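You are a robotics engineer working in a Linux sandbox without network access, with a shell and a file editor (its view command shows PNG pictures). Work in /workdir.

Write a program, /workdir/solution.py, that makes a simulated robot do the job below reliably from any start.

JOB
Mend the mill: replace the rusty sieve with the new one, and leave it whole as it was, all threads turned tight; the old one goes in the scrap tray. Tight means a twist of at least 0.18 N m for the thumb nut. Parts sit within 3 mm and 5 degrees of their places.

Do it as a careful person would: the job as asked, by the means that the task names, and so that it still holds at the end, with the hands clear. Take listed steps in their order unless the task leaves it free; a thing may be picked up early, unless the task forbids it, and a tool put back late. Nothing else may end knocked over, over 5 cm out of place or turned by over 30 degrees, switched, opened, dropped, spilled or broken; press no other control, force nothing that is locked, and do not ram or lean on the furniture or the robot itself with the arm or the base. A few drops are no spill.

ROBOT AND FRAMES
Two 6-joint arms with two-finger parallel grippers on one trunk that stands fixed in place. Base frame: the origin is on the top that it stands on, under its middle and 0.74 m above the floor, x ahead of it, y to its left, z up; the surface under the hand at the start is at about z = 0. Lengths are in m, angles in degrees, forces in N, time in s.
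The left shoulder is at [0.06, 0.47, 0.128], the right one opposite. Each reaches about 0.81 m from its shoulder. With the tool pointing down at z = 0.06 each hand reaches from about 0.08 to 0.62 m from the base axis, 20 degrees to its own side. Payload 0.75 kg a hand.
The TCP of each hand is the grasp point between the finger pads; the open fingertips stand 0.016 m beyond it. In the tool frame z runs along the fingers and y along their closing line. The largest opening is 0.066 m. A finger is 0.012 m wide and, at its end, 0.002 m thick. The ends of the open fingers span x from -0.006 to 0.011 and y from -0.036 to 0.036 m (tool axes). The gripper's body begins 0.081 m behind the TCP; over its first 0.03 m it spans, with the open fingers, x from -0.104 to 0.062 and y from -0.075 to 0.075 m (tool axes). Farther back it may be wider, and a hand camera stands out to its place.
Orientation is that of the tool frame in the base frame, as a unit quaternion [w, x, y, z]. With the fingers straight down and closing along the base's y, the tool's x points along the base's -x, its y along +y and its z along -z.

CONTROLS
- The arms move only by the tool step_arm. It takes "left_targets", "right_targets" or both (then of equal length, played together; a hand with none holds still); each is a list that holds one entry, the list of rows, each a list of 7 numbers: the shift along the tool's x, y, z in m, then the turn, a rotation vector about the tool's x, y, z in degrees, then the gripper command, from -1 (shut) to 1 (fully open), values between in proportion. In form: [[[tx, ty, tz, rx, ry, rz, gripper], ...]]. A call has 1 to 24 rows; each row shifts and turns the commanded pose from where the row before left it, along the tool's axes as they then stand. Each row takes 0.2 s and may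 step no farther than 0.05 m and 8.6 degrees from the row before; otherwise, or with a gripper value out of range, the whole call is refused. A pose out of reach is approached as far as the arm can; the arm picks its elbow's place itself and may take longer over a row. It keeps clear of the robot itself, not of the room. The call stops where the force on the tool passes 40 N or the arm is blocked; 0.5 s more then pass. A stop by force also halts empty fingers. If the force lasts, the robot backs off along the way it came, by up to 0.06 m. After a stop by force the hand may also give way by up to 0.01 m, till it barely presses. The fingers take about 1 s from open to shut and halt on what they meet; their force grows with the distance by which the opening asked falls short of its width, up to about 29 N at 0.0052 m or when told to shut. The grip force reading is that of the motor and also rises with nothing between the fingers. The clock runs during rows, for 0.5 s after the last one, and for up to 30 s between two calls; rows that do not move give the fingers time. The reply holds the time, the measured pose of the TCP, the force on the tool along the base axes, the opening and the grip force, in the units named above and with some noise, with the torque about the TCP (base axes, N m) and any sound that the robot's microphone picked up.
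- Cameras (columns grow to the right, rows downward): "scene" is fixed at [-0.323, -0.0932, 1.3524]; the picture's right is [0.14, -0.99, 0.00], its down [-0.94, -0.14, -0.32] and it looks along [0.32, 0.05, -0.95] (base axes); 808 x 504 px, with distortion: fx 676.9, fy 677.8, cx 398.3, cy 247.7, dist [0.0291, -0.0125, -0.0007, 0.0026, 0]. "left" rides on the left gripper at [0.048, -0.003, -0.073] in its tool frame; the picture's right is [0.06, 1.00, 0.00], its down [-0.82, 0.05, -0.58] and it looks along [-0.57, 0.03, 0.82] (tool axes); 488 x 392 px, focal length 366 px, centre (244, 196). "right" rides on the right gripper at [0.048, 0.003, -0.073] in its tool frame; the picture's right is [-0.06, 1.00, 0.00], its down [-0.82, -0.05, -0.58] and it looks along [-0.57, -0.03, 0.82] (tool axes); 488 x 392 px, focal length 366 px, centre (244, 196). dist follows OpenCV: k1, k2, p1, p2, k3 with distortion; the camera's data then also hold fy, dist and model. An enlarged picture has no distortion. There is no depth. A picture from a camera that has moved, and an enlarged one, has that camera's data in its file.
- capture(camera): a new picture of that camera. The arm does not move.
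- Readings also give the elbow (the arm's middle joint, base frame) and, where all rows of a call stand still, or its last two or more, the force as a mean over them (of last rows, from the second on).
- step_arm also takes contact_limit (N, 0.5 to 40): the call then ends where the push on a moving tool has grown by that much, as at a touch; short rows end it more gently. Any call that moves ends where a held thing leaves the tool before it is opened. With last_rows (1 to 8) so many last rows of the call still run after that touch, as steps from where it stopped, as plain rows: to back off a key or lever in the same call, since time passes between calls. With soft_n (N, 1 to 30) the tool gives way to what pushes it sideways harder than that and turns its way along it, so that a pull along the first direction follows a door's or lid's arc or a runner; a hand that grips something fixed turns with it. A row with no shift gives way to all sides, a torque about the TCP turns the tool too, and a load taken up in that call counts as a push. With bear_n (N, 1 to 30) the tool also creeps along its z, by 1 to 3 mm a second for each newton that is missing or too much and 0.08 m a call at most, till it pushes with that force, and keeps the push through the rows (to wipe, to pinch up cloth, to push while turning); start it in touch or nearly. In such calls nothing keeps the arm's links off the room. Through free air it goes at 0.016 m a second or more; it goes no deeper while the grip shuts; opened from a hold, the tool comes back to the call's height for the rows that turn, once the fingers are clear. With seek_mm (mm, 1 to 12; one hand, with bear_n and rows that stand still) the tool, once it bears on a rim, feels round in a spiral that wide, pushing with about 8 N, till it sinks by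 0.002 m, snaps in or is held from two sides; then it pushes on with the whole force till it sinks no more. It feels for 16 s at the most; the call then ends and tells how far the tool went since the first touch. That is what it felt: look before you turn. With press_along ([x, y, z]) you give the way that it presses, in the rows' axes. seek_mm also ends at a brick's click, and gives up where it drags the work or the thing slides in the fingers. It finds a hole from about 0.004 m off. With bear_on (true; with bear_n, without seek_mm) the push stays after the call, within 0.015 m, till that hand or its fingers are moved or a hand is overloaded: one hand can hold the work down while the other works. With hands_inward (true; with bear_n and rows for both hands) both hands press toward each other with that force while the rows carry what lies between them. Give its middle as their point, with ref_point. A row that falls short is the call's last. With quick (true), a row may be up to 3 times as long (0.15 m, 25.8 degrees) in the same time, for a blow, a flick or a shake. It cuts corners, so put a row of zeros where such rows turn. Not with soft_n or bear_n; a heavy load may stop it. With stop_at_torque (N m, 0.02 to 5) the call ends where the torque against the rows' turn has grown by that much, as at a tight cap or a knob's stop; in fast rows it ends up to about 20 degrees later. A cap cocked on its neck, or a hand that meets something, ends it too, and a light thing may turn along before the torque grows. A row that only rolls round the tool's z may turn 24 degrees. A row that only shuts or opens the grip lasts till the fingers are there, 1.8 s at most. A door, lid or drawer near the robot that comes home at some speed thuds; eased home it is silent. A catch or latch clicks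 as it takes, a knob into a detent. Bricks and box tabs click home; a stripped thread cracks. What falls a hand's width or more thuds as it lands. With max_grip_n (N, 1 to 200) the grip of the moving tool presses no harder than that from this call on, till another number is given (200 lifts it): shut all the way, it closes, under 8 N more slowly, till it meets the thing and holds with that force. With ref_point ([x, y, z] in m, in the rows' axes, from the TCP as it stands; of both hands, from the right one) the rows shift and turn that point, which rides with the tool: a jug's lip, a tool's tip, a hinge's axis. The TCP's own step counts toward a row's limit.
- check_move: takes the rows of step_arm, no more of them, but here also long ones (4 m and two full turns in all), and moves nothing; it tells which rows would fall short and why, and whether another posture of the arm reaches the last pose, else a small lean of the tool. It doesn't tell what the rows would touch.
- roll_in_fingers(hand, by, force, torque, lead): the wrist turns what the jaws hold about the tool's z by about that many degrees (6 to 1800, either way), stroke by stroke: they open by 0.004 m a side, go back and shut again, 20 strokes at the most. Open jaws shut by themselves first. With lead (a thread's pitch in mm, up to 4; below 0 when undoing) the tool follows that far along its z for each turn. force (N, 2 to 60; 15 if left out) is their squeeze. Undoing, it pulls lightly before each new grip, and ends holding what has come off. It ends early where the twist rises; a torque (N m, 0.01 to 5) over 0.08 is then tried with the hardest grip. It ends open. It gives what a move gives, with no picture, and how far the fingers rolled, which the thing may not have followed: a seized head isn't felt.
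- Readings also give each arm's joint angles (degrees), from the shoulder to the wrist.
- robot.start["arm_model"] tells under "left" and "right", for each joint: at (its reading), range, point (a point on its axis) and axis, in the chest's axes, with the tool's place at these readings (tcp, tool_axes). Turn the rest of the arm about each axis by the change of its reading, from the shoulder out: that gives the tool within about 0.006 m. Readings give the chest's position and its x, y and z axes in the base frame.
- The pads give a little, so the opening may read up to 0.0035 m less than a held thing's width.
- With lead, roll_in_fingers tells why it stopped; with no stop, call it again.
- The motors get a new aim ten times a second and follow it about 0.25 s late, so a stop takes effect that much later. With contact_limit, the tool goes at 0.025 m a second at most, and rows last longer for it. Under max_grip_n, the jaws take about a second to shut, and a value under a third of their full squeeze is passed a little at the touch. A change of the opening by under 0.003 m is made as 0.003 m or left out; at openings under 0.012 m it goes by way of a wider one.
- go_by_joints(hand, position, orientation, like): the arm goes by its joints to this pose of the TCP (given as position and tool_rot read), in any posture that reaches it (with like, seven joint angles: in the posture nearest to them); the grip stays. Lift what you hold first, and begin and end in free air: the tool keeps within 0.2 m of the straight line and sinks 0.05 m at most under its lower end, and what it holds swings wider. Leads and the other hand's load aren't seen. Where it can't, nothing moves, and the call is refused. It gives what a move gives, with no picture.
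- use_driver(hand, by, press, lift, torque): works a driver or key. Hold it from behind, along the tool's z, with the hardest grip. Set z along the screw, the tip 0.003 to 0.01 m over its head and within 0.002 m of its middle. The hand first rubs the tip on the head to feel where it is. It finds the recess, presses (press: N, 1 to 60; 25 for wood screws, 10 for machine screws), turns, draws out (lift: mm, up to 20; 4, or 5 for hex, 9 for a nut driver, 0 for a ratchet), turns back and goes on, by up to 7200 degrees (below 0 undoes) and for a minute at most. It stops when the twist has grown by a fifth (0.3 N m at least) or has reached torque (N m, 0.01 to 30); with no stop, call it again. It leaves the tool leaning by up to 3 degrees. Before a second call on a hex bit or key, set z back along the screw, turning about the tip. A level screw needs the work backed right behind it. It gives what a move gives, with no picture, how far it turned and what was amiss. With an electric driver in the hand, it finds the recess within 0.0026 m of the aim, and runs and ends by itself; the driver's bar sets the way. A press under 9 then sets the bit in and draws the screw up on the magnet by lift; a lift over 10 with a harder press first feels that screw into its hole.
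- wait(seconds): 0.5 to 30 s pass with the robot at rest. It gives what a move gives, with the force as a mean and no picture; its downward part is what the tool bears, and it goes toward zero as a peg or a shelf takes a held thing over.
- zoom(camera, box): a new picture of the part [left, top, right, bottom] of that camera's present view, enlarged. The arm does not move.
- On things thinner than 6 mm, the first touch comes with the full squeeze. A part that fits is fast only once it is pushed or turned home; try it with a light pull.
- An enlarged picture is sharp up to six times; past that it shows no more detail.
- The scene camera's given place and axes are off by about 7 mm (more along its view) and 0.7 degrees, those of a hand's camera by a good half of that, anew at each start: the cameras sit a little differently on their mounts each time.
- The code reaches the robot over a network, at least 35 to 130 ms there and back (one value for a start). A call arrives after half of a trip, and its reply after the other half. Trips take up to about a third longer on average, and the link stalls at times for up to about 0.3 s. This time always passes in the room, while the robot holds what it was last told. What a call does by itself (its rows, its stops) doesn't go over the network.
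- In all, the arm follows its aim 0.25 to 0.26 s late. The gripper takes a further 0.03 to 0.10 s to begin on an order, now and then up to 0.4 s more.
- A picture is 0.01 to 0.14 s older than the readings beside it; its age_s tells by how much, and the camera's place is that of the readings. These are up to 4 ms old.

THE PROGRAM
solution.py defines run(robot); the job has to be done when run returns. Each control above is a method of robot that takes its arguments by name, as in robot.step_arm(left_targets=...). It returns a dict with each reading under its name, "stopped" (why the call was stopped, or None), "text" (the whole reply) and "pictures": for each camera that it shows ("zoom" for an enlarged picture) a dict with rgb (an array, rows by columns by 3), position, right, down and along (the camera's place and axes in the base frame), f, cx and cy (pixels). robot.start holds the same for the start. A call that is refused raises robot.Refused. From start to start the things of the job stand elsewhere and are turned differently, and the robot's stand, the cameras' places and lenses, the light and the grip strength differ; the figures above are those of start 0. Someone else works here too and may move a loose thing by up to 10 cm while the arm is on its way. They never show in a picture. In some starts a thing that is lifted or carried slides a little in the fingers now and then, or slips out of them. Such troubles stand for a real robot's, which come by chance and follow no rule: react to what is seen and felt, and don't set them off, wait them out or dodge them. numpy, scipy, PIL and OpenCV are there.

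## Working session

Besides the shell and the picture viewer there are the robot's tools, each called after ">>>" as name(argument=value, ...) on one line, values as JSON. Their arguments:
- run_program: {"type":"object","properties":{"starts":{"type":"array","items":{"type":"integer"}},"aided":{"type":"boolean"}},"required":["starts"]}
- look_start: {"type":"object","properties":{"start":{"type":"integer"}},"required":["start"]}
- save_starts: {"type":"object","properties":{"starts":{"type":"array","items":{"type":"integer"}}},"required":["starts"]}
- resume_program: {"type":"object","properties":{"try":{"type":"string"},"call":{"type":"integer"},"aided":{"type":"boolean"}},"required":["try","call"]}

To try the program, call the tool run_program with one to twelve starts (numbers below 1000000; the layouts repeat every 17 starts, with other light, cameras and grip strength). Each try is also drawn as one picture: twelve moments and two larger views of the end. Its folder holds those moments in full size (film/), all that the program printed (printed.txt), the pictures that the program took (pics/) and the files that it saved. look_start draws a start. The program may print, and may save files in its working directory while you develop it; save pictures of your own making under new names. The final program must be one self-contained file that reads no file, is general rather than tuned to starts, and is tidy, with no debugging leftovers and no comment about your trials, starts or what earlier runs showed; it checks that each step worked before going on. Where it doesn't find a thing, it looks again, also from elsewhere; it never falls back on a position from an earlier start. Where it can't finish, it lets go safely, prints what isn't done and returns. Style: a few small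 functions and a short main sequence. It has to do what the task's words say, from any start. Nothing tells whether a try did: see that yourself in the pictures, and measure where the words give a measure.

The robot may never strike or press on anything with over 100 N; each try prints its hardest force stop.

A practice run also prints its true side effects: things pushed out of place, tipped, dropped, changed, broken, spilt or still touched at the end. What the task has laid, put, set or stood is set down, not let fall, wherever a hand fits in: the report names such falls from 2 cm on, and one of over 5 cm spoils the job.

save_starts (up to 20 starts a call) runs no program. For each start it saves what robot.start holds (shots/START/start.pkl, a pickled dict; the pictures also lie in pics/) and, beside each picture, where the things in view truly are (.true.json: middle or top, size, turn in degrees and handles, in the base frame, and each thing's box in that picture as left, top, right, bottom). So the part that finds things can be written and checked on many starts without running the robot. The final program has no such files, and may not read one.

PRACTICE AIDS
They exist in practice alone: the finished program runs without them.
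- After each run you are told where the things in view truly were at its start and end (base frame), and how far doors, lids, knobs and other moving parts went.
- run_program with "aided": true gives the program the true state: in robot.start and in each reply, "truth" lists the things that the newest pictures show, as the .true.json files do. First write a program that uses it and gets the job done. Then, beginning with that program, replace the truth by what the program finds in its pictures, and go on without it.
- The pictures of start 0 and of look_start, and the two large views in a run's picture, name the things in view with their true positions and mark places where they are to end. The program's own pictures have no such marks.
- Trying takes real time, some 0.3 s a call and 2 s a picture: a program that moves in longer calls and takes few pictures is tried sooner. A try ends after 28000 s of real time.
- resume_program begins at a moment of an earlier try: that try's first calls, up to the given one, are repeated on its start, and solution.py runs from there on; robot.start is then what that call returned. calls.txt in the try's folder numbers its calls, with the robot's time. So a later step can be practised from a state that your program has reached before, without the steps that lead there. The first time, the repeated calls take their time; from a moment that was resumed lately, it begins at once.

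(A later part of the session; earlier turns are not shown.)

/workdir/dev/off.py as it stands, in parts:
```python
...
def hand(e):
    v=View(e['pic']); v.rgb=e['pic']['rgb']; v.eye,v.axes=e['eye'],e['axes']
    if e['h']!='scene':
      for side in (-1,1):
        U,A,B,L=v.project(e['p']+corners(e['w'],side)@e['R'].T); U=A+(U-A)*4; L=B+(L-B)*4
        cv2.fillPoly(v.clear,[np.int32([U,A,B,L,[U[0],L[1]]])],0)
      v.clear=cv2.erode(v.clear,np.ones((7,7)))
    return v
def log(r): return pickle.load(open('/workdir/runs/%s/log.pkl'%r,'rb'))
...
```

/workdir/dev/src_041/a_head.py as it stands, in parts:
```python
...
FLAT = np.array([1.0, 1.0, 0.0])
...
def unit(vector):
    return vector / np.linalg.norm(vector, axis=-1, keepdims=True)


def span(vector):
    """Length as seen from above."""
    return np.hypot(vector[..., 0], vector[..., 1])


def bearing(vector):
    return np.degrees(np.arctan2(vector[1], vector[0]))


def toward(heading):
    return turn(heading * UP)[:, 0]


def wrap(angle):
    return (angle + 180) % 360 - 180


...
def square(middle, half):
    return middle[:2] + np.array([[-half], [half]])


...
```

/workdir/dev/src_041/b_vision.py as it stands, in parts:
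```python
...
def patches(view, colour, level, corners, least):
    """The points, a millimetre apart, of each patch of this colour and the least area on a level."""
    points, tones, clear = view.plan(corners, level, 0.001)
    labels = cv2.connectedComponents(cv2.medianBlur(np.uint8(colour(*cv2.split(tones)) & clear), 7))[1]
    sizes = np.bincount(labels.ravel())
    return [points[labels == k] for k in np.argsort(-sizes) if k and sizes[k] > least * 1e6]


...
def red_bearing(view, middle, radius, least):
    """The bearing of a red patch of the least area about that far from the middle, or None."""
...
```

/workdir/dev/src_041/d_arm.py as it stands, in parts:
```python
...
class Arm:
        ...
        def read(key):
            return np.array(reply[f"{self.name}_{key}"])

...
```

```bash
cd /workdir && cat dev/harness.py && cat dev/room.py dev/t6.py dev/off.py dev/build.sh dev/sum.py dev/drift.py; ls runs | tail -30; ls runs/041_start47 | head -50; cat runs/041_start47/printed.txt | head -120
```

```text
# ======== harness
import pickle, traceback, functools, inspect
np.set_printoptions(precision=1, suppress=True, linewidth=250)
LOG=[]; STATE=dict(t=0,n=0,depth=0,truth=None,tag='')
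def fmt(x):
    if isinstance(x,Thing): return x.name
    if isinstance(x,Arm): return x.name
    if isinstance(x,(Bench,View)) or callable(x): return ''
    if isinstance(x,Fit): return 'Fit(%s tilt %.1f q %.2f seen %.2f)'%(x.place*1e3,tilt(x.axes),x.quality,x.seen)
    if isinstance(x,np.ndarray): return str(x*1e3) if x.shape==(3,) else ''
    if isinstance(x,Body): return [k.name for k,b in BODIES.items() if b is x][0]
    if isinstance(x,tuple): return ' '.join(map(fmt,x))
    if isinstance(x,float): return '%.4g'%x
    return str(x)
def say(*a): print('%6.1f #%d'%(STATE['t'],STATE['n']),'. '*STATE['depth']+' '.join(str(x) for x in a if str(x)))
def traced(f,enter=True,extra=None):
    @functools.wraps(f)
    def g(*a,**k):
        head=f.__name__+' '+' '.join(s for s in map(fmt,a) if s); old=STATE['tag']
        if enter: say('>',head); STATE['tag']=head
        STATE['depth']+=1
        try: r=f(*a,**k)
        except Failed as e:
            if not getattr(e,'told',0): e.told=1; say('FAILED',e)
            raise
        finally: STATE['depth']-=1; STATE['tag']=old
        if r is not None or not enter or extra: say('<',head,'=',fmt(r),extra(r,*a) if extra else '')
        return r
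    return g
TN={'mill':'food mill bowl','crank':'paddle crank'}
def true_of(r,view,thing,*a):
    LOG[-1].setdefault('fits',[]).append((thing.name,r and (r.place,r.axes,r.quality)))
    t={t['name']:t for t in STATE['truth'] or []}.get(TN.get(thing.name,thing.name))
    return 'pic %d'%(len(LOG)-1)+(' true %s yaw %s tilt %s'%(np.int32(np.round(np.r_[t['centre'][:2],t['foot_top_z'][0]]*1e3)),t['yaw'],t['tilt']) if t else '')
for _n in 'locate survey mill_stands handle_bearing knob_bearing pick set_down slip_on unscrew tighten get_ready free_spot stands_at take_apart scrap_sieve put_on back_off retrieve measure_fallen stand_up aim_crank map_room'.split():
    if _n in globals(): globals()[_n]=traced(globals()[_n])
meet_nut=traced(meet_nut,False)
STEPS=[(n,globals().get(f.__name__,f),*r) for n,f,*r in STEPS]
check_hold=(lambda f:lambda arm:(lambda old,r:say('hold',old*1e3,'->',arm.held_place*1e3,'w',arm.width,'tilt',turn_of(arm.axes@arm.held_axes@turn(-bearing((arm.axes@arm.held_axes)[:,0])*UP))) or r)(arm.held_place,f(arm)))(check_hold)
_fit=fit_thing
def fit_thing(*a,**k): return _fit(*a,**k) if inspect.stack(0)[1].function=='find_in' else traced(_fit,False,true_of)(*a,**k)
find_in=traced(find_in,False,true_of)
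Arm.find_camera=traced(Arm.find_camera,False,lambda r,a:fmt(a.camera-a.camera_given))
H=[]
_creep=Arm.creep
def creep(s,goal,*a,**k):
    r=_creep(s,goal,*a,**k); H.append('%.1f,%.1f,%.1f|%.0f,%.0f'%(*((s.place-goal)*1e3),(s.read_place[2]-s.aim_place[2])*1e3,s.push)); return r
Arm.creep=creep
def hist(*a):
    s=' '.join(H); H.clear(); return s
Arm.sink=traced(Arm.sink,False,hist); Arm.rise=traced(Arm.rise,False,hist)
Arm.roll=traced(Arm.roll,False,lambda r,a,*x:'twist %.2f push %.0f w %.4f'%(a.twist,a.push,a.width))
_look=Arm.look
def look(s,*a,**k):
    v=_look(s,*a,**k); LOG[-1].update(h=s.name,eye=v.eye,axes=v.axes,p=s.place,R=s.axes,w=float(s.width),surveyed=s.surveyed); return v
Arm.look=look
_mf=measure_fallen
def measure_fallen(arm,body,place,*a):
    r=_mf(arm,body,place,*a); th=[k for k,b in BODIES.items() if b is body][0]
    for e in LOG[-4:]: e['body']=(th.name,r,place)
    t=[t for e in LOG[-4:] for t in e['truth'] or [] if t['name']==TN.get(th.name,th.name)]
    say('  pics',len(LOG)-4,'..',t and {k:t[-1][k] for k in ('centre','yaw','tilt')})
    return r
DEBUG=dict(on=0,b=None)
def peek(arm,tag):
    if DEBUG['on'] and PEEK:
        old,STATE['tag']=STATE['tag'],tag; arm.look(); DEBUG['b'].scene(square(arm.place*[1.1,1.1,0]+[.03,0,0],0.17)); STATE['tag']=old
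        t=[t for e in LOG[-2:] for t in e['truth'] or [] if t['name']==TN.get(DEBUG['on'].name,DEBUG['on'].name)]
        say('  peek',tag,len(LOG)-2,'w',arm.width,t and {k:t[-1][k] for k in ('centre','yaw','tilt')})
def wrapped(f,before=None,after=None):
    def g(*a,**k):
        before and before(*a); r=f(*a,**k); after and after(*a); return r
    return g
stand_up=wrapped(stand_up,lambda b,a,p,*x:DEBUG.update(on=p,b=b),lambda *a:DEBUG.update(on=0))
Arm.rise=wrapped(Arm.rise,lambda a,*x:peek(a,'prerise'))
Arm.sink=wrapped(Arm.sink,lambda a,*x:a.held and peek(a,'presink'),lambda a,*x:a.held and peek(a,'sunk'))
set_down=wrapped(set_down,lambda b,a,*x:peek(a,'lifted'))
back_off=wrapped(back_off,lambda b:DEBUG.update(on=0))
PEEK=0
DROP=dict(left=None,open=0,done=set(),width=0)
_pick=pick
def pick(bench,arm,part):
    key=part.name,bench.is_mounted(part); DROP['left']=None
    if key not in DROP['done'] and RNG.random()<CHANCE.get(key,0):
        DROP.update(left=RNG.uniform(*RANGE),arm=arm,out=key[1],mill=bench.places[MILL]); say('PLAN DROP',key,DROP['left'])
    DROP['done'].add(key)
    return _pick(bench,arm,part)
def inject(k):
    arm=DROP.get('arm')
    if not arm or not arm.held or arm.name+'_targets' not in k: return
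    p,R=arm.aim_place,arm.aim_axes
    for row in k[arm.name+'_targets'][0]:
        if DROP['left'] is not None:
            p,R=p+R@row[:3],R@turn(row[3:6]); d=span(p-DROP['mill'])
            if (d>DROP['left']-0.02 if DROP['out'] else d<DROP['left']+0.02): DROP.update(left=None,open=1); say('INJECTED DROP',arm.held.name,'%.3f'%d)
        if DROP['open']: row[6]=(arm.held_width+0.01)/0.033-1
class Spy:
    def __init__(s,robot): s.r=robot; s.start=robot.start; s.Refused=robot.Refused
    def __getattr__(s,n):
        def call(**k):
            if n=='step_arm': inject(k)
            r=getattr(s.r,n)(**k); STATE['n']+=1
            if DROP['open']:
                DROP['open']=0; r=s.r.step_arm(**{DROP['arm'].name+'_targets':[[[0]*6+[-1]]]}); STATE['n']+=1
            STATE['t']=r.get('time_s',STATE['t'])
            for p in (r.get('pictures') or {}).values():
                STATE['truth']=r.get('truth'); LOG.append(dict(tag=STATE['tag'],h='scene',pic=p,eye=np.array(p['position']),axes=np.array([p[k] for k in ('right','down','along')]).T,truth=r.get('truth'),n=STATE['n']))
            if n not in ('capture','zoom'):
                x=[l[:170] for l in r['text'].split('\n') if not l.lstrip().startswith(('left','right','chest','time_s','stops so')) and 'joints allow' not in l]
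                if x: say('NOTE',x)
            return r
        return call
THINGS={t.name:t for t in (MILL,TRAY,*BODIES)}
class Dump(pickle.Pickler):
    def persistent_id(s,o): return o.name if isinstance(o,Thing) else 'robot' if isinstance(o,Spy) else o.__name__ if o is Bench or o is Arm else None
class Load(pickle.Unpickler):
    def persistent_load(s,k): return dict(THINGS,robot=STATE['spy'],Bench=Bench,Arm=Arm)[k]
def snapshot(bench):
    with open('state_%d.pkl'%STATE['n'],'wb') as f: Dump(f).dump((bench,bench.robot.start,STATE['n'],STATE['step']))
_attempt=attempt
def attempt(bench,*steps):
    STATE['step']=([f for _,f in STEPS]+[back_off]).index(steps[-1]); snapshot(bench); say('ATTEMPT',STATE['step'],len(steps))
    STATE['tries']=STATE.get('tries',0)+(len(steps)>1)
    if STATE['tries']>MAXTRIES or len(LOG)>MAXPICS or STATE['step']>LASTSTEP: raise SystemExit
    return _attempt(bench,*steps)
_run=run
def run(robot):
    global RNG
    spy=STATE['spy']=Spy(robot); RNG=np.random.default_rng(SEED+int(abs(robot.start['left_position'][1])*1e4))
    try:
        if RESUME:
            import glob
            st=robot.start; S=[(Load(open(f,'rb')).load(),f) for f in glob.glob(RESUME)]
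            (bench,spy.start,STATE['n'],k),f=min(S,key=lambda s:sum(np.abs(a.read_place-st[a.name+'_position']).sum() for a in s[0][0].arms)); say('RESUMED',f); FIX(bench)
            for a in bench.arms:
                if np.abs(a.read_place-st[a.name+'_position']).sum()>0.002: a.note(st); a.aim_place,a.aim_axes,a.grip=a.read_place,a.read_axes,float(np.clip(a.width/0.033-1,-1,1))
            for _,step in STEPS[k:]:
                if not any(attempt(bench,recover,step) for _ in range(8)): break
        else: _run(spy)
        say('END')
    except SystemExit: say('CUT SHORT')
    except Exception: say('CRASH',traceback.format_exc()[-700:])
    finally: pickle.dump(LOG,open('log.pkl','wb')); print(' '*3000)
FIX=lambda b:0
CHANCE,SEED,RESUME,MAXTRIES,MAXPICS,LASTSTEP={},0,None,7,260,9
RANGE=(0.03,0.17)
exec(open('/workdir/dev/off.py').read())
ims=[]
for r in ('020_start0','020_start2','020_start8','031_start1','031_start9','031_start10','022_start30','031_start6'):
    L=log(r); free=[False,False]
    for e in L:
        if e['tag'].startswith('map_room'):
            for k,level in enumerate((0,0.1)):
                p,t,c=hand(e).plan(WORKSPACE,level,0.005); free[k]=free[k]|np.pad((c&is_table(*cv2.split(t)))[2:-2,2:-2],2)
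    lo,hi=(.005*cv2.distanceTransform(cv2.medianBlur(np.uint8(f),3),cv2.DIST_L2,5) for f in free); room0=np.minimum(lo+.02,hi-.03)
    g=p*FLAT; mill=np.array([t for e in L for t in e['truth'] if t['name']=='rusty sieve'][0]['centre']); sh=np.array([.06,.47*np.sign(mill[1]),0]); P={MILL:mill}
    im=np.uint8(np.dstack([free[0]*120,free[1]*120,(room0>0.075)*120])); o=[]
    for part,en in ((NUT,.09),(COLLAR,.09),(CRANK,.12),(OLD_SIEVE,.12)):
        room=room0*(abs(span(g-sh)-.35)<.1)*(g[...,0]>.1)
        for k,q in P.items(): room=np.minimum(room,span(g-q)-(.085 if k is CRANK else k.radius))
        m=np.minimum(room,en)-.05*span(g-mill); b=np.unravel_index(m.argmax(),m.shape); P[part]=g[b]; o.append('%.0f,%.0f r%.0f lo%.0f hi%.0f'%(*g[b][:2]*1e3,room[b]*1e3,lo[b]*1e3,hi[b]*1e3))
        cv2.circle(im,(int(b[1]),int(b[0])),int((.06 if part is CRANK else part.radius)/.005),(255,255,255) if part is not OLD_SIEVE else (0,0,255),1)
    print(r,' | '.join(o)); ims.append(cv2.resize(im.transpose(1,0,2)[::-1,::-1],(390,240)))
grid(ims,4)
exec(open('/workdir/dev/off.py').read())
ims=[]
for r in ('034_start12','034_start9','034_start1','034_start5','034_start7','034_start8'):
    L=log(r); free=[False,False]
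    for e in L:
        if e['tag'].startswith('map_room'):
            for k,(level,col) in enumerate(((0,is_table),(0.1,is_ground))):
                p,t,c=hand(e).plan(WORKSPACE,level,0.005); free[k]=free[k]|np.pad((c&col(*cv2.split(t)))[2:-2,2:-2],2)
    lo,hi=(.005*cv2.distanceTransform(cv2.medianBlur(np.uint8(f),3),cv2.DIST_L2,5) for f in free)
    im=np.uint8(np.dstack([free[0]*120,free[1]*120,(hi>0.05)*120]))
    if r in('034_start12','034_start9'):
        for q in ([468,396],[503,446],[520,578],[548,463],[560,62],[595,471],[473,530]):
            b=np.unravel_index(span(p-np.r_[q,0]/1e3).argmin(),hi.shape); print(r,q,lo[b].round(3),hi[b].round(3)); cv2.circle(im,(int(b[1]),int(b[0])),2,(255,255,255),-1)
    ims.append(cv2.resize(im.transpose(1,0,2)[::-1,::-1],(520,320)))
grid(ims,3)
import pickle,json,glob,cv2,numpy as np
np.set_printoptions(precision=2,suppress=True,linewidth=220)
for f in sorted(glob.glob('/workdir/src/[a-c]_*.py')): exec(open(f).read())
def scene(s):
    d=pickle.load(open('/workdir/shots/%d/start.pkl'%s,'rb'))['pictures']['scene']
    K=np.array([[d['f'],0,d['cx']],[0,d['fy'],d['cy']],[0,0,1]]); d=dict(d); d['rgb']=cv2.undistort(d['rgb'],K,np.array(d['dist'],float))
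    t=json.load(open(glob.glob('/workdir/shots/%d/pics/*scene.true.json'%s)[0]))
    t=[v for v in t.values() if isinstance(v,list)][0]
    v=View(d); v.rgb=d['rgb']; return v,{x['name']:x for x in t}
def corners(width,side): return np.array([[0.0121,0.0104,-0.004],[0.0087,0,0.016],[-0.0018,0,0.016],[-0.0089,0.0019,-0.004]])*[1,side,1]+[0,side*width/2,0]
def hand(e):
    v=View(e['pic']); v.rgb=e['pic']['rgb']; v.eye,v.axes=e['eye'],e['axes']
    if e['h']!='scene':
      for side in (-1,1):
        U,A,B,L=v.project(e['p']+corners(e['w'],side)@e['R'].T); U=A+(U-A)*4; L=B+(L-B)*4
        cv2.fillPoly(v.clear,[np.int32([U,A,B,L,[U[0],L[1]]])],0)
      v.clear=cv2.erode(v.clear,np.ones((7,7)))
    return v
def log(r): return pickle.load(open('/workdir/runs/%s/log.pkl'%r,'rb'))
def draw(view,O,p,R,k=1,im=None,col=(0,255,0)):
    if im is None: im=cv2.resize(view.rgb[:,:,::-1],None,fx=k,fy=k,interpolation=cv2.INTER_CUBIC)
    for u in view.project(p+O[:,:3]@R.T):
        u=np.round((u+.5)*k-.5).astype(int)
        if 0<=u[0]<im.shape[1] and 0<=u[1]<im.shape[0]: cv2.circle(im,tuple(map(int,u)),1 if k>1 else 0,col,-1)
    return im
def grid(ims,cols,name='/workdir/dev/m.png'):
    ims=list(ims)
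    while len(ims)%cols: ims.append(0*ims[0])
    cv2.imwrite(name,np.vstack([np.hstack(ims[i:i+cols]) for i in range(0,len(ims),cols)]))
cd /workdir; cat src/[a-e]_*.py > solution.py; [ "$1" = final ] || { cat dev/harness.py; echo "$1"; } >> solution.py; python3 -c "import solution" && rm -rf __pycache__; date
import sys,glob,re,itertools
for d in sorted(glob.glob('runs/%s_start*'%sys.argv[1]),key=lambda d:int(d.split('start')[1])):
    L=open(d+'/printed.txt').read().split('\n')
    M=[l[:70] for l in L if re.match('Mishap|Cannot|Not done|The mill',l) or re.search('CRASH|CUT|INJECTED',l)]
    M=[re.sub(r'.*#(\d+)[ .]*INJECTED DROP',r'#\1 INJ',l).replace(' slipped from the fingers',' slip') for l in M]
    print(d[5:],'; '.join('%s%s'%(k.replace('Mishap: ',''),' x%d'%n if n>1 else '') for k,n in ((k,len(list(g))) for k,g in itertools.groupby(M))))
exec(open('/workdir/dev/off.py').read())
import sys
for d in sorted(glob.glob('runs/%s_*'%sys.argv[1])):
    L=log(d[5:]); last=None; o=[]
    for i,e in enumerate(L):
        t=[t for t in e['truth'] if t['name']=='food mill bowl']
        if not t: continue
        y=t[0]['yaw']; c=np.array(t[0]['centre'])+0.0495*toward(y)
        if last is not None and (span(c-last[0])>0.0035 or abs(y-last[1])>2): o.append('%s>%s #%d %.0fmm %+d'%(last[2][:9],e['tag'][:9],e['n'],span(c-last[0])*1e3,y-last[1]))
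        last=c,y,e['tag']
    print(d[14:],' | '.join(o))
035_start2
035_start3
035_start5
035_start7
036_start12
037_start10
038_start14
039_start0
039_start11
039_start13
039_start15
039_start16
039_start2
039_start3
039_start4
039_start6
039_start8
040_start11
041_start46
041_start47
041_start48
041_start49
041_start50
041_start51
041_start52
041_start53
041_start54
041_start55
041_start56
041_start57
calls.txt
film
film.png
log.pkl
pics
printed.txt
solution.py
state_0.pkl
state_369.pkl
state_413.pkl
state_452.pkl
state_491.pkl
state_530.pkl
state_569.pkl
state_608.pkl
state_647.pkl
state_77.pkl
   0.0 #0 ATTEMPT 0 1
   0.0 #0 > get_ready 
   6.2 #3 . < find_camera left = True [-3.6  2.7  3.9]
   6.2 #4 . < find_camera right = True [-3.5 -1.1 -4.1]
   6.2 #5 . < find_in new sieve 0 = Fit([  55.2 -166.2    5.5] tilt 0.5 q 0.87 seen 1.00) pic 2 true [  44 -167    0] yaw -105.0 tilt 0
   6.2 #6 . < find_in scrap tray 0 = Fit([ 242.7 -256.8    0. ] tilt 0.0 q 1.00 seen 1.00) pic 3 true [ 227 -261    0] yaw -92.0 tilt 0
   6.2 #7 . < find_in mill 0 = Fit([240.1  67.4   3.6] tilt 0.7 q 0.68 seen 1.00) pic 4 true [216 112   0] yaw -80.0 tilt 0
   6.2 #7 . > handle_bearing 
   6.2 #8 . . < find_in mill 0 = Fit([239.4  66.9   4.3] tilt 0.6 q 0.68 seen 1.00) pic 5 true [216 112   0] yaw -80.0 tilt 0
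   6.2 #8 . < handle_bearing  = 130
   6.2 #8 . > survey right
   6.2 #8 . . > locate right mill
  10.9 #10 . . . < find_in mill 0 = Fit([223.8  66.9   3.5] tilt 2.2 q 0.94 seen 0.92) pic 6 true [216 112   0] yaw -80.0 tilt 0
  10.9 #10 . . < locate right mill = [226.7  65.6   3.4]
  12.2 #12 . . < fit_thing mill [226.7  65.6   0. ] = Fit([225.7  65.9   3.3] tilt 2.2 q 0.87 seen 0.83) pic 7 true [216 112   0] yaw -80.0 tilt 0
  12.2 #12 . . < find_in mill 0 = Fit([225.7  65.9   3.3] tilt 2.2 q 0.87 seen 0.83) pic 7 true [216 112   0] yaw -80.0 tilt 0
  13.3 #14 . . < fit_thing mill [239.4  60.5   0.1] = Fit([237.4  61.1  -0.3] tilt 1.2 q 0.82 seen 0.81) pic 8 true [216 112   0] yaw -80.0 tilt 0
  13.3 #14 . . < find_in mill 0.0001201 = Fit([237.4  61.1  -0.3] tilt 1.2 q 0.82 seen 0.81) pic 8 true [216 112   0] yaw -80.0 tilt 0
  15.5 #16 . . < fit_thing mill [232.5  62.3  -0.4] = Fit([229.9  62.4   0.1] tilt 0.5 q 0.84 seen 0.82) pic 9 true [216 112   0] yaw -80.0 tilt 0
  15.5 #16 . . < find_in mill -0.0003715 = Fit([229.9  62.4   0.1] tilt 0.5 q 0.84 seen 0.82) pic 9 true [216 112   0] yaw -80.0 tilt 0
  17.4 #18 . . < fit_thing mill [229.6  62.7  -0.4] = Fit([228.   64.1   0.1] tilt 0.6 q 0.81 seen 0.70) pic 10 true [216 112   0] yaw -80.0 tilt 0
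  17.4 #18 . . < find_in mill -0.000379 = Fit([228.   64.1   0.1] tilt 0.6 q 0.80 seen 0.70) pic 10 true [216 112   0] yaw -80.0 tilt 0
  20.4 #20 . . < fit_thing mill [228.6  63.2  -0.4] = Fit([229.2  62.2  -0.7] tilt 0.3 q 0.84 seen 0.72) pic 11 true [216 112   0] yaw -80.0 tilt 0
  20.4 #20 . . < find_in mill -0.0003887 = Fit([229.2  62.2  -0.6] tilt 0.3 q 0.84 seen 0.72) pic 11 true [216 112   0] yaw -80.0 tilt 0
  22.2 #23 . . < fit_thing mill [228.4  63.1  -0.1] = Fit([228.6  62.1  -0.3] tilt 0.4 q 0.88 seen 0.61) pic 12 true [216 112   0] yaw -80.0 tilt 0
  22.2 #23 . . < find_in mill -8.883e-05 = Fit([228.6  62.   -0.3] tilt 0.4 q 0.88 seen 0.61) pic 12 true [216 112   0] yaw -80.0 tilt 0
  22.2 #23 . > survey left
  22.2 #23 . . > locate left mill
  29.9 #27 . . . < find_in mill 0 = Fit([216.1  67.2  -2.1] tilt 1.7 q 0.87 seen 0.94) pic 13 true [216 112   0] yaw -80.0 tilt 0
  29.9 #27 . . < locate left mill = [218.3  66.1  -2.1]
  31.2 #29 . . < fit_thing mill [218.3  66.1  -0. ] = Fit([219.2  67.1  -2.5] tilt 1.6 q 0.87 seen 0.86) pic 14 true [216 112   0] yaw -80.0 tilt 0
  31.2 #29 . . < find_in mill -0 = Fit([219.1  67.1  -2.5] tilt 1.6 q 0.87 seen 0.86) pic 14 true [216 112   0] yaw -80.0 tilt 0
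  32.4 #31 . . < fit_thing mill [229.1  62.    0.1] = Fit([230.1  61.7   0.2] tilt 0.4 q 0.79 seen 0.83) pic 15 true [216 112   0] yaw -80.0 tilt 0
  32.4 #31 . . < find_in mill 0.0001051 = Fit([230.1  61.7   0.2] tilt 0.4 q 0.79 seen 0.83) pic 15 true [216 112   0] yaw -80.0 tilt 0
  34.3 #33 . . < fit_thing mill [231.2  63.2  -0.2] = Fit([231.   64.3  -0.5] tilt 0.1 q 0.82 seen 0.84) pic 16 true [216 112   0] yaw -80.0 tilt 0
  34.3 #33 . . < find_in mill -0.0001509 = Fit([231.   64.3  -0.5] tilt 0.1 q 0.82 seen 0.84) pic 16 true [216 112   0] yaw -80.0 tilt 0
  36.0 #35 . . < fit_thing mill [229.9  63.3  -0.2] = Fit([229.8  64.3  -0.4] tilt 0.2 q 0.80 seen 0.72) pic 17 true [216 112   0] yaw -80.0 tilt 0
  36.0 #35 . . < find_in mill -0.000185 = None pic 17 true [216 112   0] yaw -80.0 tilt 0
  38.8 #37 . . < fit_thing mill [229.4  64.   -0.5] = Fit([229.3  63.8  -0.3] tilt 0.1 q 0.85 seen 0.74) pic 18 true [216 112   0] yaw -80.0 tilt 0
  38.8 #37 . . < find_in mill -0.000547 = Fit([229.3  63.8  -0.3] tilt 0.1 q 0.84 seen 0.74) pic 18 true [216 112   0] yaw -80.0 tilt 0
  40.7 #40 . . < fit_thing mill [229.3  63.7  -0.6] = Fit([229.4  63.8  -0.3] tilt 0.2 q 0.86 seen 0.58) pic 19 true [216 112   0] yaw -80.0 tilt 0
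  40.7 #40 . . < find_in mill -0.000578 = Fit([229.4  63.8  -0.3] tilt 0.2 q 0.86 seen 0.58) pic 19 true [216 112   0] yaw -80.0 tilt 0
  40.7 #40 . > knob_bearing left [229.4  63.6  37.4]
  42.4 #42 . < knob_bearing left [229.4  63.6  37.4] = -99.81
  42.4 #42 . > map_room 
  74.3 #77 ATTEMPT 1 1
  74.3 #77 > take_apart 
  74.3 #77 . > free_spot left thumb nut
  74.3 #77 . < free_spot left thumb nut = [230.  260.   -0.6]
  74.3 #77 . > pick left thumb nut
  74.3 #77 . . > unscrew left
  74.3 #77 . . . . > locate left mill
  78.1 #79 . . . . . < find_in mill -0.0005921 = Fit([228.9  63.4  -0.7] tilt 0.2 q 0.87 seen 0.98) pic 38 true [216 112   0] yaw -80.0 tilt 0
  78.1 #79 . . . . < locate left mill = [229.   63.1  -0.7]
  81.8 #83 . . . . < fit_thing thumb nut [229.   63.1  84.3] = Fit([229.   63.4  81.7] tilt 0.1 q 0.87 seen 1.00) pic 39 true [226  64  82] yaw -80.0 tilt 0
  87.7 #89 . . . . < sink left [229.   63.4 102.7] = None 1.2,0.2,30.6|11,4 1.2,0.4,19.2|11,6 0.8,-0.4,8.7|11,6 -0.2,-0.0,4.2|11,5 -0.1,-0.3,2.1|11,5 -0.2,0.1,0.3|11,6
  87.7 #89 . . . < meet_nut left -90 0.085 = 0.08238
  91.8 #92 . . . < roll left -178.1 = None twist -0.07 push 11 w 0.0302
  96.2 #95 . . . < roll left 177.4 = None twist 0.01 push -4 w 0.0451
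  96.2 #96 . . . . < fit_thing thumb nut [229.   63.4  81.7] = Fit([229.1  63.1  82.6] tilt 0.1 q 0.97 seen 1.00) pic 40 true [226  64  83] yaw 98.0 tilt 0
  96.2 #96 . . . . < sink left [229.1  63.2 103.6] = None
 102.0 #103 . . . < meet_nut left -90 0.08238 = 0.0833
 106.2 #106 . . . < roll left -178.1 = None twist -0.07 push 6 w 0.0302
 110.1 #109 . . . < roll left 178.2 = None twist -0.03 push 0 w 0.0451
 110.1 #110 . . . . < fit_thing thumb nut [229.1  63.2  82.6] = Fit([229.7  62.4  83. ] tilt 0.2 q 0.91 seen 1.00) pic 41 true [226  63  83] yaw -80.0 tilt 0
 113.4 #114 . . . . < sink left [229.7  62.4 104. ] = None 1.1,2.1,0.2|1,-4 0.2,0.9,1.3|4,-2 -1.1,-1.0,2.5|6,-2 0.1,-1.5,0.1|11,5 -0.1,1.4,-0.0|11,0 0.2,1.1,1.1|8,-4 0.4,0.6,0.6|8,-2 1.4,0.7,1.6|5,2 1.5,-0.0,1.5|8,2 0.5,-0.7,1.3|9,4 -0.4,-0.1,-0.4|9,5
 113.4 #114 . . . < meet_nut left -90 0.0833 = 0.08364
 118.1 #117 . . . < roll left -178.1 = None twist -0.04 push 9 w 0.0302
 122.4 #120 . . . < roll left 177.7 = None twist 0.03 push -2 w 0.0451
 122.4 #121 . . . . < fit_thing thumb nut [229.7  62.4  83. ] = Fit([229.5  62.3  83.7] tilt 0.1 q 0.94 seen 1.00) pic 42 true [226  63  84] yaw 99.0 tilt 0
 122.4 #121 . . . . < sink left [229.5  62.4 104.7] = None
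 127.3 #127 . . . < meet_nut left -90 0.08364 = 0.08435
 131.2 #130 . . . < roll left -178.2 = None twist -0.01 push 7 w 0.0300
 135.6 #133 . . . < roll left 177.2 = None twist 0.05 push 0 w 0.0451
 135.6 #134 . . . . < fit_thing thumb nut [229.5  62.4  83.7] = Fit([229.5  62.3  84.2] tilt 0.1 q 0.94 seen 1.00) pic 43 true [226  63  84] yaw -81.0 tilt 0
 135.6 #134 . . . . < sink left [229.5  62.3 105.2] = None 0.6,2.3,0.8|3,-4 0.6,0.4,4.1|7,-4 -0.2,-0.5,3.0|10,-0 0.2,-1.7,2.9|12,3 -0.1,-2.3,1.5|11,6 1.0,0.3,-0.8|8,5
 139.6 #139 . . . < meet_nut left -90 0.08435 = 0.08482
 143.9 #142 . . . < roll left -177.9 = None twist -0.08 push 5 w 0.0302
 148.7 #145 . . . < roll left 177.9 = None twist 0.00 push -3 w 0.0454
 148.7 #146 . . . . < fit_thing thumb nut [229.5  62.3  84.2] = Fit([230.3  63.2  84.9] tilt 0.2 q 0.97 seen 1.00) pic 44 true [227  64  85] yaw 98.0 tilt 0
 148.7 #146 . . . . < sink left [230.3  63.3 105.9] = None 0.3,1.8,0.1|2,-6 0.4,0.5,3.6|6,-3 -0.0,-0.7,3.2|9,1 0.6,-1.9,1.7|12,5 -0.2,-0.6,0.1|12,3
 152.1 #150 . . . < meet_nut left -90 0.08482 = 0.08559
 156.6 #153 . . . < roll left -177.7 = None twist -0.06 push 12 w 0.0305
 161.4 #156 . . . < roll left 176.2 = None twist 0.01 push -1 w 0.0456
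 161.4 #157 . . . . < fit_thing thumb nut [230.3  63.3  84.9] = Fit([231.3  64.2  85.6] tilt 0.2 q 0.93 seen 1.00) pic 45 true [228  64  86] yaw -85.0 tilt 0
 161.4 #157 . . . . < sink left [231.3  64.2 106.6] = None 0.7,2.0,1.2|2,-6 0.6,0.5,2.6|5,-2 -0.2,-1.5,2.7|9,1 -0.4,-0.9,-0.5|10,5
 164.8 #161 . . . < meet_nut left -90 0.08559 = 0.08626
 168.8 #164 . . . < roll left -177.3 = None twist -0.07 push 12 w 0.0307
 173.4 #167 . . . < roll left 176.8 = None twist 0.04 push 0 w 0.0456
 173.4 #168 . . . . < fit_thing thumb nut [231.3  64.2  85.6] = Fit([231.1  64.   86.1] tilt 0.1 q 0.93 seen 1.00) pic 46 true [228  64  86] yaw 92.0 tilt 0
 176.9 #172 . . . . < sink left [231.1  64.  107.1] = None 1.4,1.6,2.7|3,-2 0.9,-0.1,2.8|6,-0 0.1,-1.1,2.6|10,2 0.1,-0.8,1.1|10,5 1.0,2.5,2.0|4,-2 0.9,-0.3,3.0|7,-2 0.7,-1.1,1.4|9,4 0.2,-1.1,0.2|10,5
 179.4 #175 . . . < meet_nut left -90 0.08626 = 0.08679
 183.4 #178 . . . < roll left -178 = None twist -0.08 push 11 w 0.0307
 188.2 #181 . . . < roll left 177.3 = None twist 0.02 push 1 w 0.0458
 188.2 #182 . . . . < fit_thing thumb nut [231.1  64.   86.1] = Fit([232.1  62.4  86.8] tilt 0.1 q 0.88 seen 1.00) pic 47 true [229  63  87] yaw -91.0 tilt 0
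 188.2 #182 . . . < meet_nut left -90 0.08679 = 0.0875
 193.7 #185 . . . < roll left -178 = None twist -0.07 push 11 w 0.0307
 198.1 #188 . . . < roll left 177.2 = None twist 0.01 push -3 w 0.0458
 198.1 #189 . . . . < fit_thing thumb nut [232.1  62.4  86.8] = Fit([232.   62.6  87.3] tilt 0.1 q 0.89 seen 1.00) pic 48 true [229  63  88] yaw 87.0 tilt 0
 198.1 #189 . . . < meet_nut left -90 0.0875 = 0.08798
 202.6 #192 . . . < roll left -177.9 = None twist -0.09 push 14 w 0.0307
 206.9 #195 . . . < roll left 176.6 = None twist 0.00 push -3 w 0.0458
 206.9 #196 . . . . < fit_thing thumb nut [231.9  62.6  87.3] = Fit([232.6  62.6  88.1] tilt 0.1 q 0.90 seen 1.00) pic 49 true [229  63  88] yaw -96.0 tilt 0
 206.9 #196 . . . < meet_nut left -90 0.08798 = 0.08874
 211.2 #199 . . . < roll left -177.3 = None twist -0.03 push 7 w 0.0307
 215.6 #202 . . . < roll left 176.5 = None twist -0.02 push 0 w 0.0456
 215.6 #203 . . . . < fit_thing thumb nut [232.5  62.6  88.1] = Fit([232.8  62.1  88.5] tilt 0.2 q 0.91 seen 1.00) pic 50 true [229  63  89] yaw 80.0 tilt 0
 215.6 #203 . . . < meet_nut left -90 0.08874 = 0.0892
 221.3 #206 . . . < roll left -177.5 = None twist -0.06 push 5 w 0.0288
 225.6 #209 . . . < roll left 176.9 = None twist 0.01 push -2 w 0.0456
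 225.6 #210 . . . . < fit_thing thumb nut [232.8  62.1  88.5] = Fit([233.   62.2  89.4] tilt 0.1 q 0.94 seen 1.00) pic 51 true [230  63  89] yaw -114.0 tilt 0
 225.6 #210 . . . . < sink left [232.9  62.2 110.4] = None -1.4,0.5,-3.3|8,4 -0.2,1.1,-0.1|3,-5 0.0,0.5,0.9|5,-4
 227.3 #212 . . . < meet_nut left -90 0.0892 = 0.09001
 231.4 #215 . . . < roll left -177.4 = None twist -0.09 push 13 w 0.0286
 236.4 #218 . . . < roll left 177.4 = None twist 0.01 push -5 w 0.0456
 236.4 #219 . . . . < fit_thing thumb nut [232.9  62.2  89.4] = Fit([233.4  60.4  89.2] tilt 0.0 q 0.92 seen 1.00) pic 52 true [230  61  89] yaw 64.0 tilt 0
 239.8 #223 . . . . < sink left [233.4  60.5 110.2] = None -0.1,1.1,2.2|6,-4 0.4,0.2,0.9|6,-2 0.8,1.5,3.2|6,-2 0.2,-0.5,1.0|7,-2 1.0,-2.2,1.0|10,4 0.4,-0.7,-0.8|5,4
 240.6 #224 . . . < meet_nut left -90 0.09001 = 0.0899
 245.1 #227 . . . < roll left -177.1 = None twist -0.06 push 11 w 0.0286
 249.5 #230 . . . < roll left 176 = None twist 0.05 push -1 w 0.0456
```

```bash
cd /workdir && cat dev/show.py; python3 dev/show.py 2 1 041_47:5,4 ; grep -H "< handle_bearing" runs/04*/printed.txt runs/033*/printed.txt | awk '{print $1,$2,$NF}' | sed 's/printed.txt://' | head -80; for s in runs/041_* runs/033_*; do echo -n "$s "; grep -m1 "find_in mill" $s/printed.txt | sed 's/.*true//'; done
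```

```text
# usage: show.py cols scale run:idx ...   (draws logged fits)
import sys
exec(open('/workdir/dev/off.py').read())
TH={t.name:t for t in (MILL,TRAY,NUT,COLLAR,CRANK,OLD_SIEVE,NEW_SIEVE)}
cols,k=int(sys.argv[1]),float(sys.argv[2]); ims=[]; C={}
for a in sys.argv[3:]:
    r,ii=a.split(':'); r=r.replace('_','_start'); L=C.setdefault(r,None) or log(r); C[r]=L
    for i in map(int,ii.split(',')):
        e=L[i]; v=hand(e); kk=k*488/v.rgb.shape[1]
        im=cv2.resize(v.rgb[:,:,::-1],None,fx=kk,fy=kk,interpolation=cv2.INTER_CUBIC if kk>1 else cv2.INTER_AREA); txt=''
        for n,f in e.get('fits',[]):
            if f and n in TH and TH[n].outline is not None: draw(v,TH[n].outline[::2],f[0],f[1],kk,im)
            txt+=' %s'%(f and round(f[2],2))
        if e.get('body') and e['body'][1]:
            b=BODIES[TH[e['body'][0]]]; m,a=e['body'][1]; R=Rotation.align_vectors([a],[UP])[0].as_matrix()
            draw(v,np.vstack([circle(r,z,count=30) for r,z in b.profile]),m,R,kk,im)
        cv2.putText(im,'%s:%d %s%s'%(r[9:],i,e['tag'][:24],txt),(3,14),0,0.5,(0,255,0),1)
        o=np.zeros((int(392*k),int(488*k),3),np.uint8); h,w=min(o.shape[0],im.shape[0]),min(o.shape[1],im.shape[1]); o[:h,:w]=im[:h,:w]; ims.append(o)
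grid(ims,cols)
runs/041_start46/ 6.2 115.9
runs/041_start46/ 527.7 116.4
runs/041_start47/ 6.2 130
runs/041_start48/ 3.4 107.6
runs/041_start48/ 555.1 111
runs/041_start49/ 6.0 136.3
runs/041_start49/ 512.3 137.3
runs/041_start50/ 6.3 129
runs/041_start50/ 547.0 129.4
runs/041_start51/ 5.8 125.6
runs/041_start51/ 484.3 125.9
runs/041_start52/ 5.8 -56.02
runs/041_start52/ 466.0 -54.88
runs/041_start52/ 755.8 -54.22
runs/041_start53/ 6.0 104.7
runs/041_start53/ 515.2 105.2
runs/041_start54/ 6.0 113.1
runs/041_start54/ 474.6 113.3
runs/041_start55/ 6.4 120.3
runs/041_start55/ 489.0 123.7
runs/041_start56/ 6.0 106.4
runs/041_start56/ 464.0 106.4
runs/041_start57/ 6.1 95.62
runs/041_start57/ 577.3 101.9
runs/033_start34/ 5.6 126
runs/033_start34/ 521.3 129.6
runs/033_start35/ 5.9 -56.14
runs/033_start35/ 491.8 -55.24
runs/033_start36/ 5.8 102.4
runs/033_start36/ 502.1 105.4
runs/033_start37/ 6.4 113.1
runs/033_start37/ 485.9 113.5
runs/033_start38/ 6.0 119.9
runs/033_start38/ 634.7 120.3
runs/033_start39/ 5.6 106.6
runs/033_start39/ 489.3 108.1
runs/033_start40/ 6.0 95.06
runs/033_start40/ 479.9 96.25
runs/033_start41/ 15.4 106.7
runs/033_start41/ 545.8 108.3
runs/033_start42/ 3.6 111
runs/033_start42/ 514.9 111.1
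runs/033_start43/ 6.1 126.8
runs/033_start43/ 596.4 128.4
runs/033_start44/ 5.8 114.2
runs/033_start44/ 534.2 116.1
runs/033_start45/ 6.0 118
runs/033_start45/ 542.9 119.9
runs/041_start46  [159 111   0] yaw -90.0 tilt 0
runs/041_start47  [216 112   0] yaw -80.0 tilt 0
runs/041_start48  [201 -67   0] yaw -99.0 tilt 0
runs/041_start49  [214 110   0] yaw -71.0 tilt 0
runs/041_start50  [210  60   0] yaw -77.0 tilt 0
runs/041_start51  [192 122   0] yaw -80.0 tilt 0
runs/041_start52  [ 200 -124    0] yaw 99.0 tilt 0
runs/041_start53  [207 104   0] yaw -104.0 tilt 0
runs/041_start54  [192  84   0] yaw -93.0 tilt 0
runs/041_start55  [210 118   0] yaw -88.0 tilt 0
runs/041_start56  [190 113   0] yaw -100.0 tilt 0
runs/041_start57  [201  96   0] yaw -111.0 tilt 0
runs/033_start34  [192 122   0] yaw -80.0 tilt 0
runs/033_start35  [ 200 -124    0] yaw 99.0 tilt 0
runs/033_start36  [207 104   0] yaw -104.0 tilt 0
runs/033_start37  [192  84   0] yaw -93.0 tilt 0
runs/033_start38  [210 118   0] yaw -88.0 tilt 0
runs/033_start39  [190 113   0] yaw -100.0 tilt 0
runs/033_start40  [201  96   0] yaw -111.0 tilt 0
runs/033_start41  [190  76   0] yaw -101.0 tilt 0
runs/033_start42  [189  27   0] yaw -94.0 tilt 0
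runs/033_start43  [180 140   0] yaw -83.0 tilt 0
runs/033_start44  [163  92   0] yaw -92.0 tilt 0
runs/033_start45  [170  72   0] yaw -91.0 tilt 0
```

View /workdir/dev/m.png

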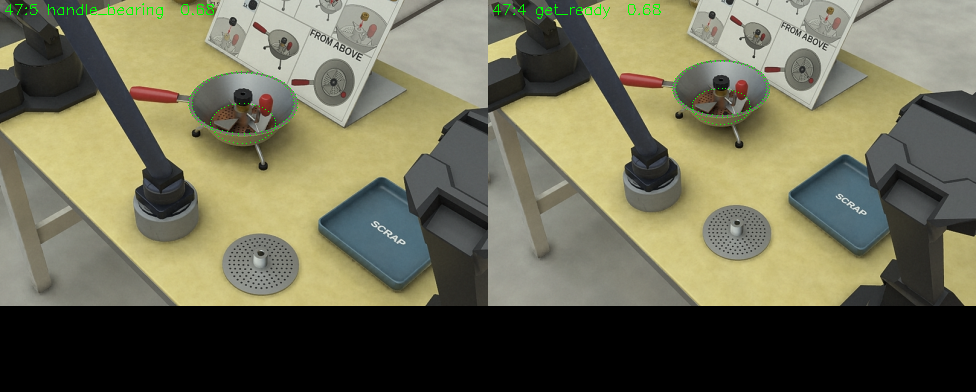

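```bash
cd /workdir && cat > dev/t8.py <<'EOF'
exec(open('/workdir/dev/off.py').read())
for r in ('041_start47','041_start46','041_start52','041_start48'):
    L=log(r); T=[t for e in L[:8] for t in e['truth']]
    bowl=[t for t in T if t['name']=='food mill bowl'][0]; mill=np.array([t for t in T if t['name']=='rusty sieve'][0]['centre'])*FLAT
    print(r,{k:v for k,v in bowl.items() if k!='box'})
    A=np.zeros((3,3)); b=np.zeros(3)
    for i,e in enumerate(L[:40]):
        if e['h']!='scene' and e.get('surveyed') or e['h']=='scene':
            v=hand(e)
            for patch in patches(v,is_red,0.084,square(mill,0.3),0.001):
                w=patch.mean(axis=0)-mill
                if abs(wrap(bearing(w)-bowl['yaw']-205))<25:
                    al=(patch-mill)@toward(bearing(w))
                    print('  ',i,e['h'],e['tag'][:10],'bearing-yaw %.1f'%wrap(bearing(w)-bowl['yaw']-180),'r %.3f'%span(w),len(patch),'%.3f..%.3f'%(al.min(),al.max()),v.eye)
                    d=unit(patch.mean(axis=0)-v.eye); P=np.eye(3)-np.outer(d,d); A+=P; b+=P@v.eye
    x=np.linalg.solve(A,b); print('  tri',x[2],span(x-mill),wrap(bearing(x-mill)-bowl['yaw']-180))
EOF
python3 dev/t8.py
```

```text
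041_start47 {'name': 'food mill bowl', 'centre': [0.216, 0.112, 0.046], 'size': [0.289, 0.194, 0.091], 'yaw': -80.0, 'tilt': 0, 'foot_top_z': [0.0, 0.091]}
   2 scene get_ready  bearing-yaw 23.7 r 0.160 2968 0.114..0.205 [-0.38 -0.59  0.74]
   3 scene get_ready  bearing-yaw 23.7 r 0.160 2969 0.115..0.205 [-0.38 -0.59  0.74]
   4 scene get_ready  bearing-yaw 23.7 r 0.160 2962 0.115..0.205 [-0.38 -0.59  0.74]
   5 scene handle_bea bearing-yaw 23.7 r 0.160 3015 0.114..0.205 [-0.38 -0.59  0.74]
   21 scene map_room  bearing-yaw 23.7 r 0.160 2971 0.114..0.205 [-0.38 -0.59  0.74]
   22 scene map_room  bearing-yaw 23.7 r 0.160 3004 0.114..0.205 [-0.38 -0.59  0.74]
   23 scene map_room  bearing-yaw 23.7 r 0.160 3013 0.114..0.205 [-0.38 -0.59  0.74]
   31 left map_room  bearing-yaw 24.7 r 0.178 1349 0.134..0.209 [0.01 0.29 0.38]
   32 left map_room  bearing-yaw 24.2 r 0.166 1772 0.120..0.208 [0.09 0.28 0.38]
   33 left map_room  bearing-yaw 22.9 r 0.167 1630 0.121..0.208 [0.17 0.31 0.38]
  tri 0.08040472815951664 0.16383509825765608 22.844968305409424
041_start46 {'name': 'food mill bowl', 'centre': [0.159, 0.111, 0.046], 'size': [0.289, 0.194, 0.091], 'yaw': -90.0, 'tilt': 0, 'foot_top_z': [0.0, 0.091]}
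   2 scene get_ready  bearing-yaw 24.0 r 0.175 1883 0.129..0.217 [-0.13  0.12  1.03]
   3 scene get_ready  bearing-yaw 24.0 r 0.175 1884 0.129..0.217 [-0.13  0.12  1.03]
   4 scene get_ready  bearing-yaw 24.0 r 0.175 1871 0.129..0.217 [-0.13  0.12  1.03]
   5 scene handle_bea bearing-yaw 24.0 r 0.175 1907 0.129..0.218 [-0.13  0.12  1.03]
   21 scene map_room  bearing-yaw 24.0 r 0.175 1888 0.129..0.217 [-0.13  0.12  1.03]
   22 scene map_room  bearing-yaw 24.0 r 0.175 1918 0.129..0.218 [-0.13  0.12  1.03]
   23 scene map_room  bearing-yaw 24.0 r 0.175 1888 0.129..0.217 [-0.13  0.12  1.03]
   31 left map_room  bearing-yaw 26.9 r 0.185 1047 0.156..0.209 [0.01 0.29 0.39]
   32 left map_room  bearing-yaw 26.0 r 0.167 1780 0.121..0.208 [0.09 0.28 0.38]
   33 left map_room  bearing-yaw 25.3 r 0.180 1368 0.147..0.209 [0.17 0.32 0.38]
  tri 0.08910540220028931 0.17585530376418118 24.870026120437387
041_start52 {'name': 'food mill bowl', 'centre': [0.2, -0.124, 0.046], 'size': [0.289, 0.194, 0.091], 'yaw': 99.0, 'tilt': 0, 'foot_top_z': [0.0, 0.091]}
   2 scene get_ready  bearing-yaw 24.0 r 0.154 1766 0.109..0.195 [ 0.33 -0.26  1.07]
   3 scene get_ready  bearing-yaw 24.0 r 0.154 1767 0.109..0.195 [ 0.33 -0.26  1.07]
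   4 scene get_ready  bearing-yaw 24.0 r 0.154 1764 0.109..0.195 [ 0.33 -0.26  1.07]
   5 scene handle_bea bearing-yaw 24.0 r 0.154 1796 0.109..0.195 [ 0.33 -0.26  1.07]
   20 right knob_beari bearing-yaw 24.4 r 0.162 1666 0.124..0.199 [ 0.14 -0.22  0.34]
   21 scene map_room  bearing-yaw 24.0 r 0.154 1764 0.109..0.195 [ 0.33 -0.26  1.07]
   22 scene map_room  bearing-yaw 24.0 r 0.154 1823 0.109..0.196 [ 0.33 -0.26  1.07]
   33 right map_room  bearing-yaw 24.5 r 0.172 1962 0.127..0.214 [ 0.17 -0.31  0.38]
   34 right map_room  bearing-yaw 24.6 r 0.193 1077 0.168..0.216 [ 0.22 -0.37  0.38]
   38 right locate rig bearing-yaw 24.9 r 0.163 1729 0.123..0.204 [ 0.13 -0.21  0.35]
  tri 0.08258196365314045 0.16122086556876525 24.4041381208271
041_start48 {'name': 'food mill bowl', 'centre': [0.201, -0.067, 0.046], 'size': [0.289, 0.194, 0.091], 'yaw': -99.0, 'tilt': 0, 'foot_top_z': [0.0, 0.091]}
   2 scene get_ready  bearing-yaw 26.0 r 0.185 1880 0.139..0.227 [-0.12  0.03  1.2 ]
   3 scene get_ready  bearing-yaw 26.0 r 0.185 1877 0.139..0.227 [-0.12  0.03  1.2 ]
   4 scene get_ready  bearing-yaw 26.0 r 0.185 1884 0.139..0.227 [-0.12  0.03  1.2 ]
   5 scene handle_bea bearing-yaw 26.0 r 0.185 1913 0.139..0.227 [-0.12  0.03  1.2 ]
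   14 right knob_beari bearing-yaw 25.9 r 0.168 1882 0.122..0.215 [ 0.14 -0.25  0.34]
   15 scene map_room  bearing-yaw 26.0 r 0.185 1881 0.139..0.227 [-0.12  0.03  1.2 ]
   16 scene map_room  bearing-yaw 26.0 r 0.185 1861 0.139..0.227 [-0.12  0.03  1.2 ]
   17 scene map_room  bearing-yaw 26.0 r 0.185 1874 0.139..0.227 [-0.12  0.03  1.2 ]
   19 right map_room  bearing-yaw 25.7 r 0.168 1948 0.122..0.214 [ 0.09 -0.28  0.38]
   25 right locate rig bearing-yaw 25.2 r 0.169 1867 0.123..0.215 [ 0.14 -0.25  0.36]
  tri 0.06885400946322141 0.1839240322611723 24.57136201838844
```

```bash
cd /workdir && cat > dev/t8.py <<'EOF'
exec(open('/workdir/dev/off.py').read())
E=[]
for d in sorted(glob.glob('runs/041_*')+glob.glob('runs/033_*')):
    L=log(d[5:]); e=[e for e in L if e['tag'].startswith('handle_b')][0]
    yaw=[t for t in e['truth'] if t['name']=='food mill bowl'][0]['yaw']
    v=hand(e); p,R,q=e['fits'][0][1]
    E.append([wrap(red_bearing(v,p+z*R[:,2],0.17,0.001)-yaw-205) for z in (0.084,0.08,0.076,0.072,0.068)]); print(d,np.array(E[-1]))
print(np.mean(E,0),np.std(E,0))
EOF
python3 dev/t8.py; python3 dev/drift.py 041; grep -n -E "knob_b|handle_b|aim_crank|roll left .*\.[0-9]* = |> put_on|Mishap" runs/041_start57/printed.txt | grep -v -E "roll left (-?1[0-9][0-9]|4 =)" | cut -c1-200 | head -60
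```

```text
runs/033_start34 [ 0.95  0.68  0.39  0.09 -0.21]
runs/033_start35 [-0.14 -0.36 -0.57 -0.79 -0.99]
runs/033_start36 [ 1.43  0.56 -0.31 -1.23 -2.21]
runs/033_start37 [ 1.07  0.36 -0.34 -1.04 -1.72]
runs/033_start38 [ 2.87  1.61  0.39 -0.81 -1.99]
runs/033_start39 [ 1.57  1.06  0.56  0.06 -0.45]
runs/033_start40 [ 1.06  0.62  0.17 -0.26 -0.69]
runs/033_start41 [ 2.65  1.68  0.78 -0.12 -0.98]
runs/033_start42 [ 0.04 -0.16 -0.38 -0.59 -0.82]
runs/033_start43 [ 4.78  2.82  0.9  -0.96 -2.77]
runs/033_start44 [1.17 0.9  0.61 0.34 0.06]
runs/033_start45 [ 3.98  1.69 -0.52 -2.57 -4.56]
runs/041_start46 [ 0.91  0.54  0.19 -0.15 -0.5 ]
runs/041_start47 [ 5.    3.08  1.22 -0.62 -2.38]
runs/041_start48 [1.58 1.27 0.94 0.6  0.26]
runs/041_start49 [ 2.32  1.68  1.07  0.47 -0.14]
runs/041_start50 [1.02 0.78 0.53 0.3  0.06]
runs/041_start51 [ 0.58  0.25 -0.08 -0.38 -0.73]
runs/041_start52 [-0.02 -0.05 -0.07 -0.1  -0.13]
runs/041_start53 [ 3.7   2.16  0.69 -0.68 -2.04]
runs/041_start54 [ 1.14  0.78  0.44  0.08 -0.27]
runs/041_start55 [ 3.27  2.02  0.84 -0.32 -1.45]
runs/041_start56 [ 1.42  0.99  0.57  0.13 -0.29]
runs/041_start57 [1.62 1.29 0.97 0.63 0.31]
[ 1.83  1.09  0.37 -0.33 -1.03] [1.41 0.86 0.52 0.69 1.14]
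46 
47 mill_stan>stands_at #364 44mm +12
48 tighten r>tighten r #786 4mm +2
49 
50 mill_stan>tighten l #681 4mm +2
51 
52 
53 
54 mill_stan>tighten l #604 5mm +3
55 
56 
57 unscrew l>unscrew l #149 8mm +3
8:   6.1 #7 . > handle_bearing 
10:   6.1 #8 . < handle_bearing  = 95.62
43:  42.8 #39 . > knob_bearing left [184.8  46.1  37.7]
44:  44.6 #41 . < knob_bearing left [184.8  46.1  37.7] = -129.3
87:Mishap: the thumb nut is not on the post.
193: 403.7 #362 . . > knob_bearing left [182.5  33.1  37.2]
194: 404.7 #364 . . < knob_bearing left [182.5  33.1  37.2] = -122.6
233: 507.1 #454 > put_on new sieve
261: 570.4 #514 > put_on crank
262: 570.4 #514 . > handle_bearing 
264: 577.3 #518 . < handle_bearing  = 101.9
273: 588.4 #526 . . > knob_bearing left [249.9 288.9   0.6]
274: 591.7 #529 . . < knob_bearing left [249.9 288.9   0.6] = -81.92
291: 636.9 #572 . > aim_crank left [182.   31.4  37.7] -89.66
292: 636.9 #572 . . > knob_bearing left [182.   31.4  37.7]
293: 641.0 #576 . . < knob_bearing left [182.   31.4  37.7] = -119.5
296: 653.9 #588 . . < roll left 3.59 = None twist 0.07 push 10 w 0.0293
298: 660.0 #593 . . > knob_bearing left [182.   31.4  37.7]
299: 664.0 #597 . . < knob_bearing left [182.   31.4  37.7] = -114.8
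302: 675.6 #608 . . < roll left 8.289 = None twist 0.06 push 6 w 0.0289
304: 681.5 #613 . . > knob_bearing left [182.   31.4  37.7]
305: 685.4 #617 . . < knob_bearing left [182.   31.4  37.7] = -118
308: 700.6 #632 . . < roll left 5.1 = None twist 0.02 push -1 w 0.0289
310: 706.4 #637 > put_on brass collar
335: 758.9 #684 > put_on thumb nut
```

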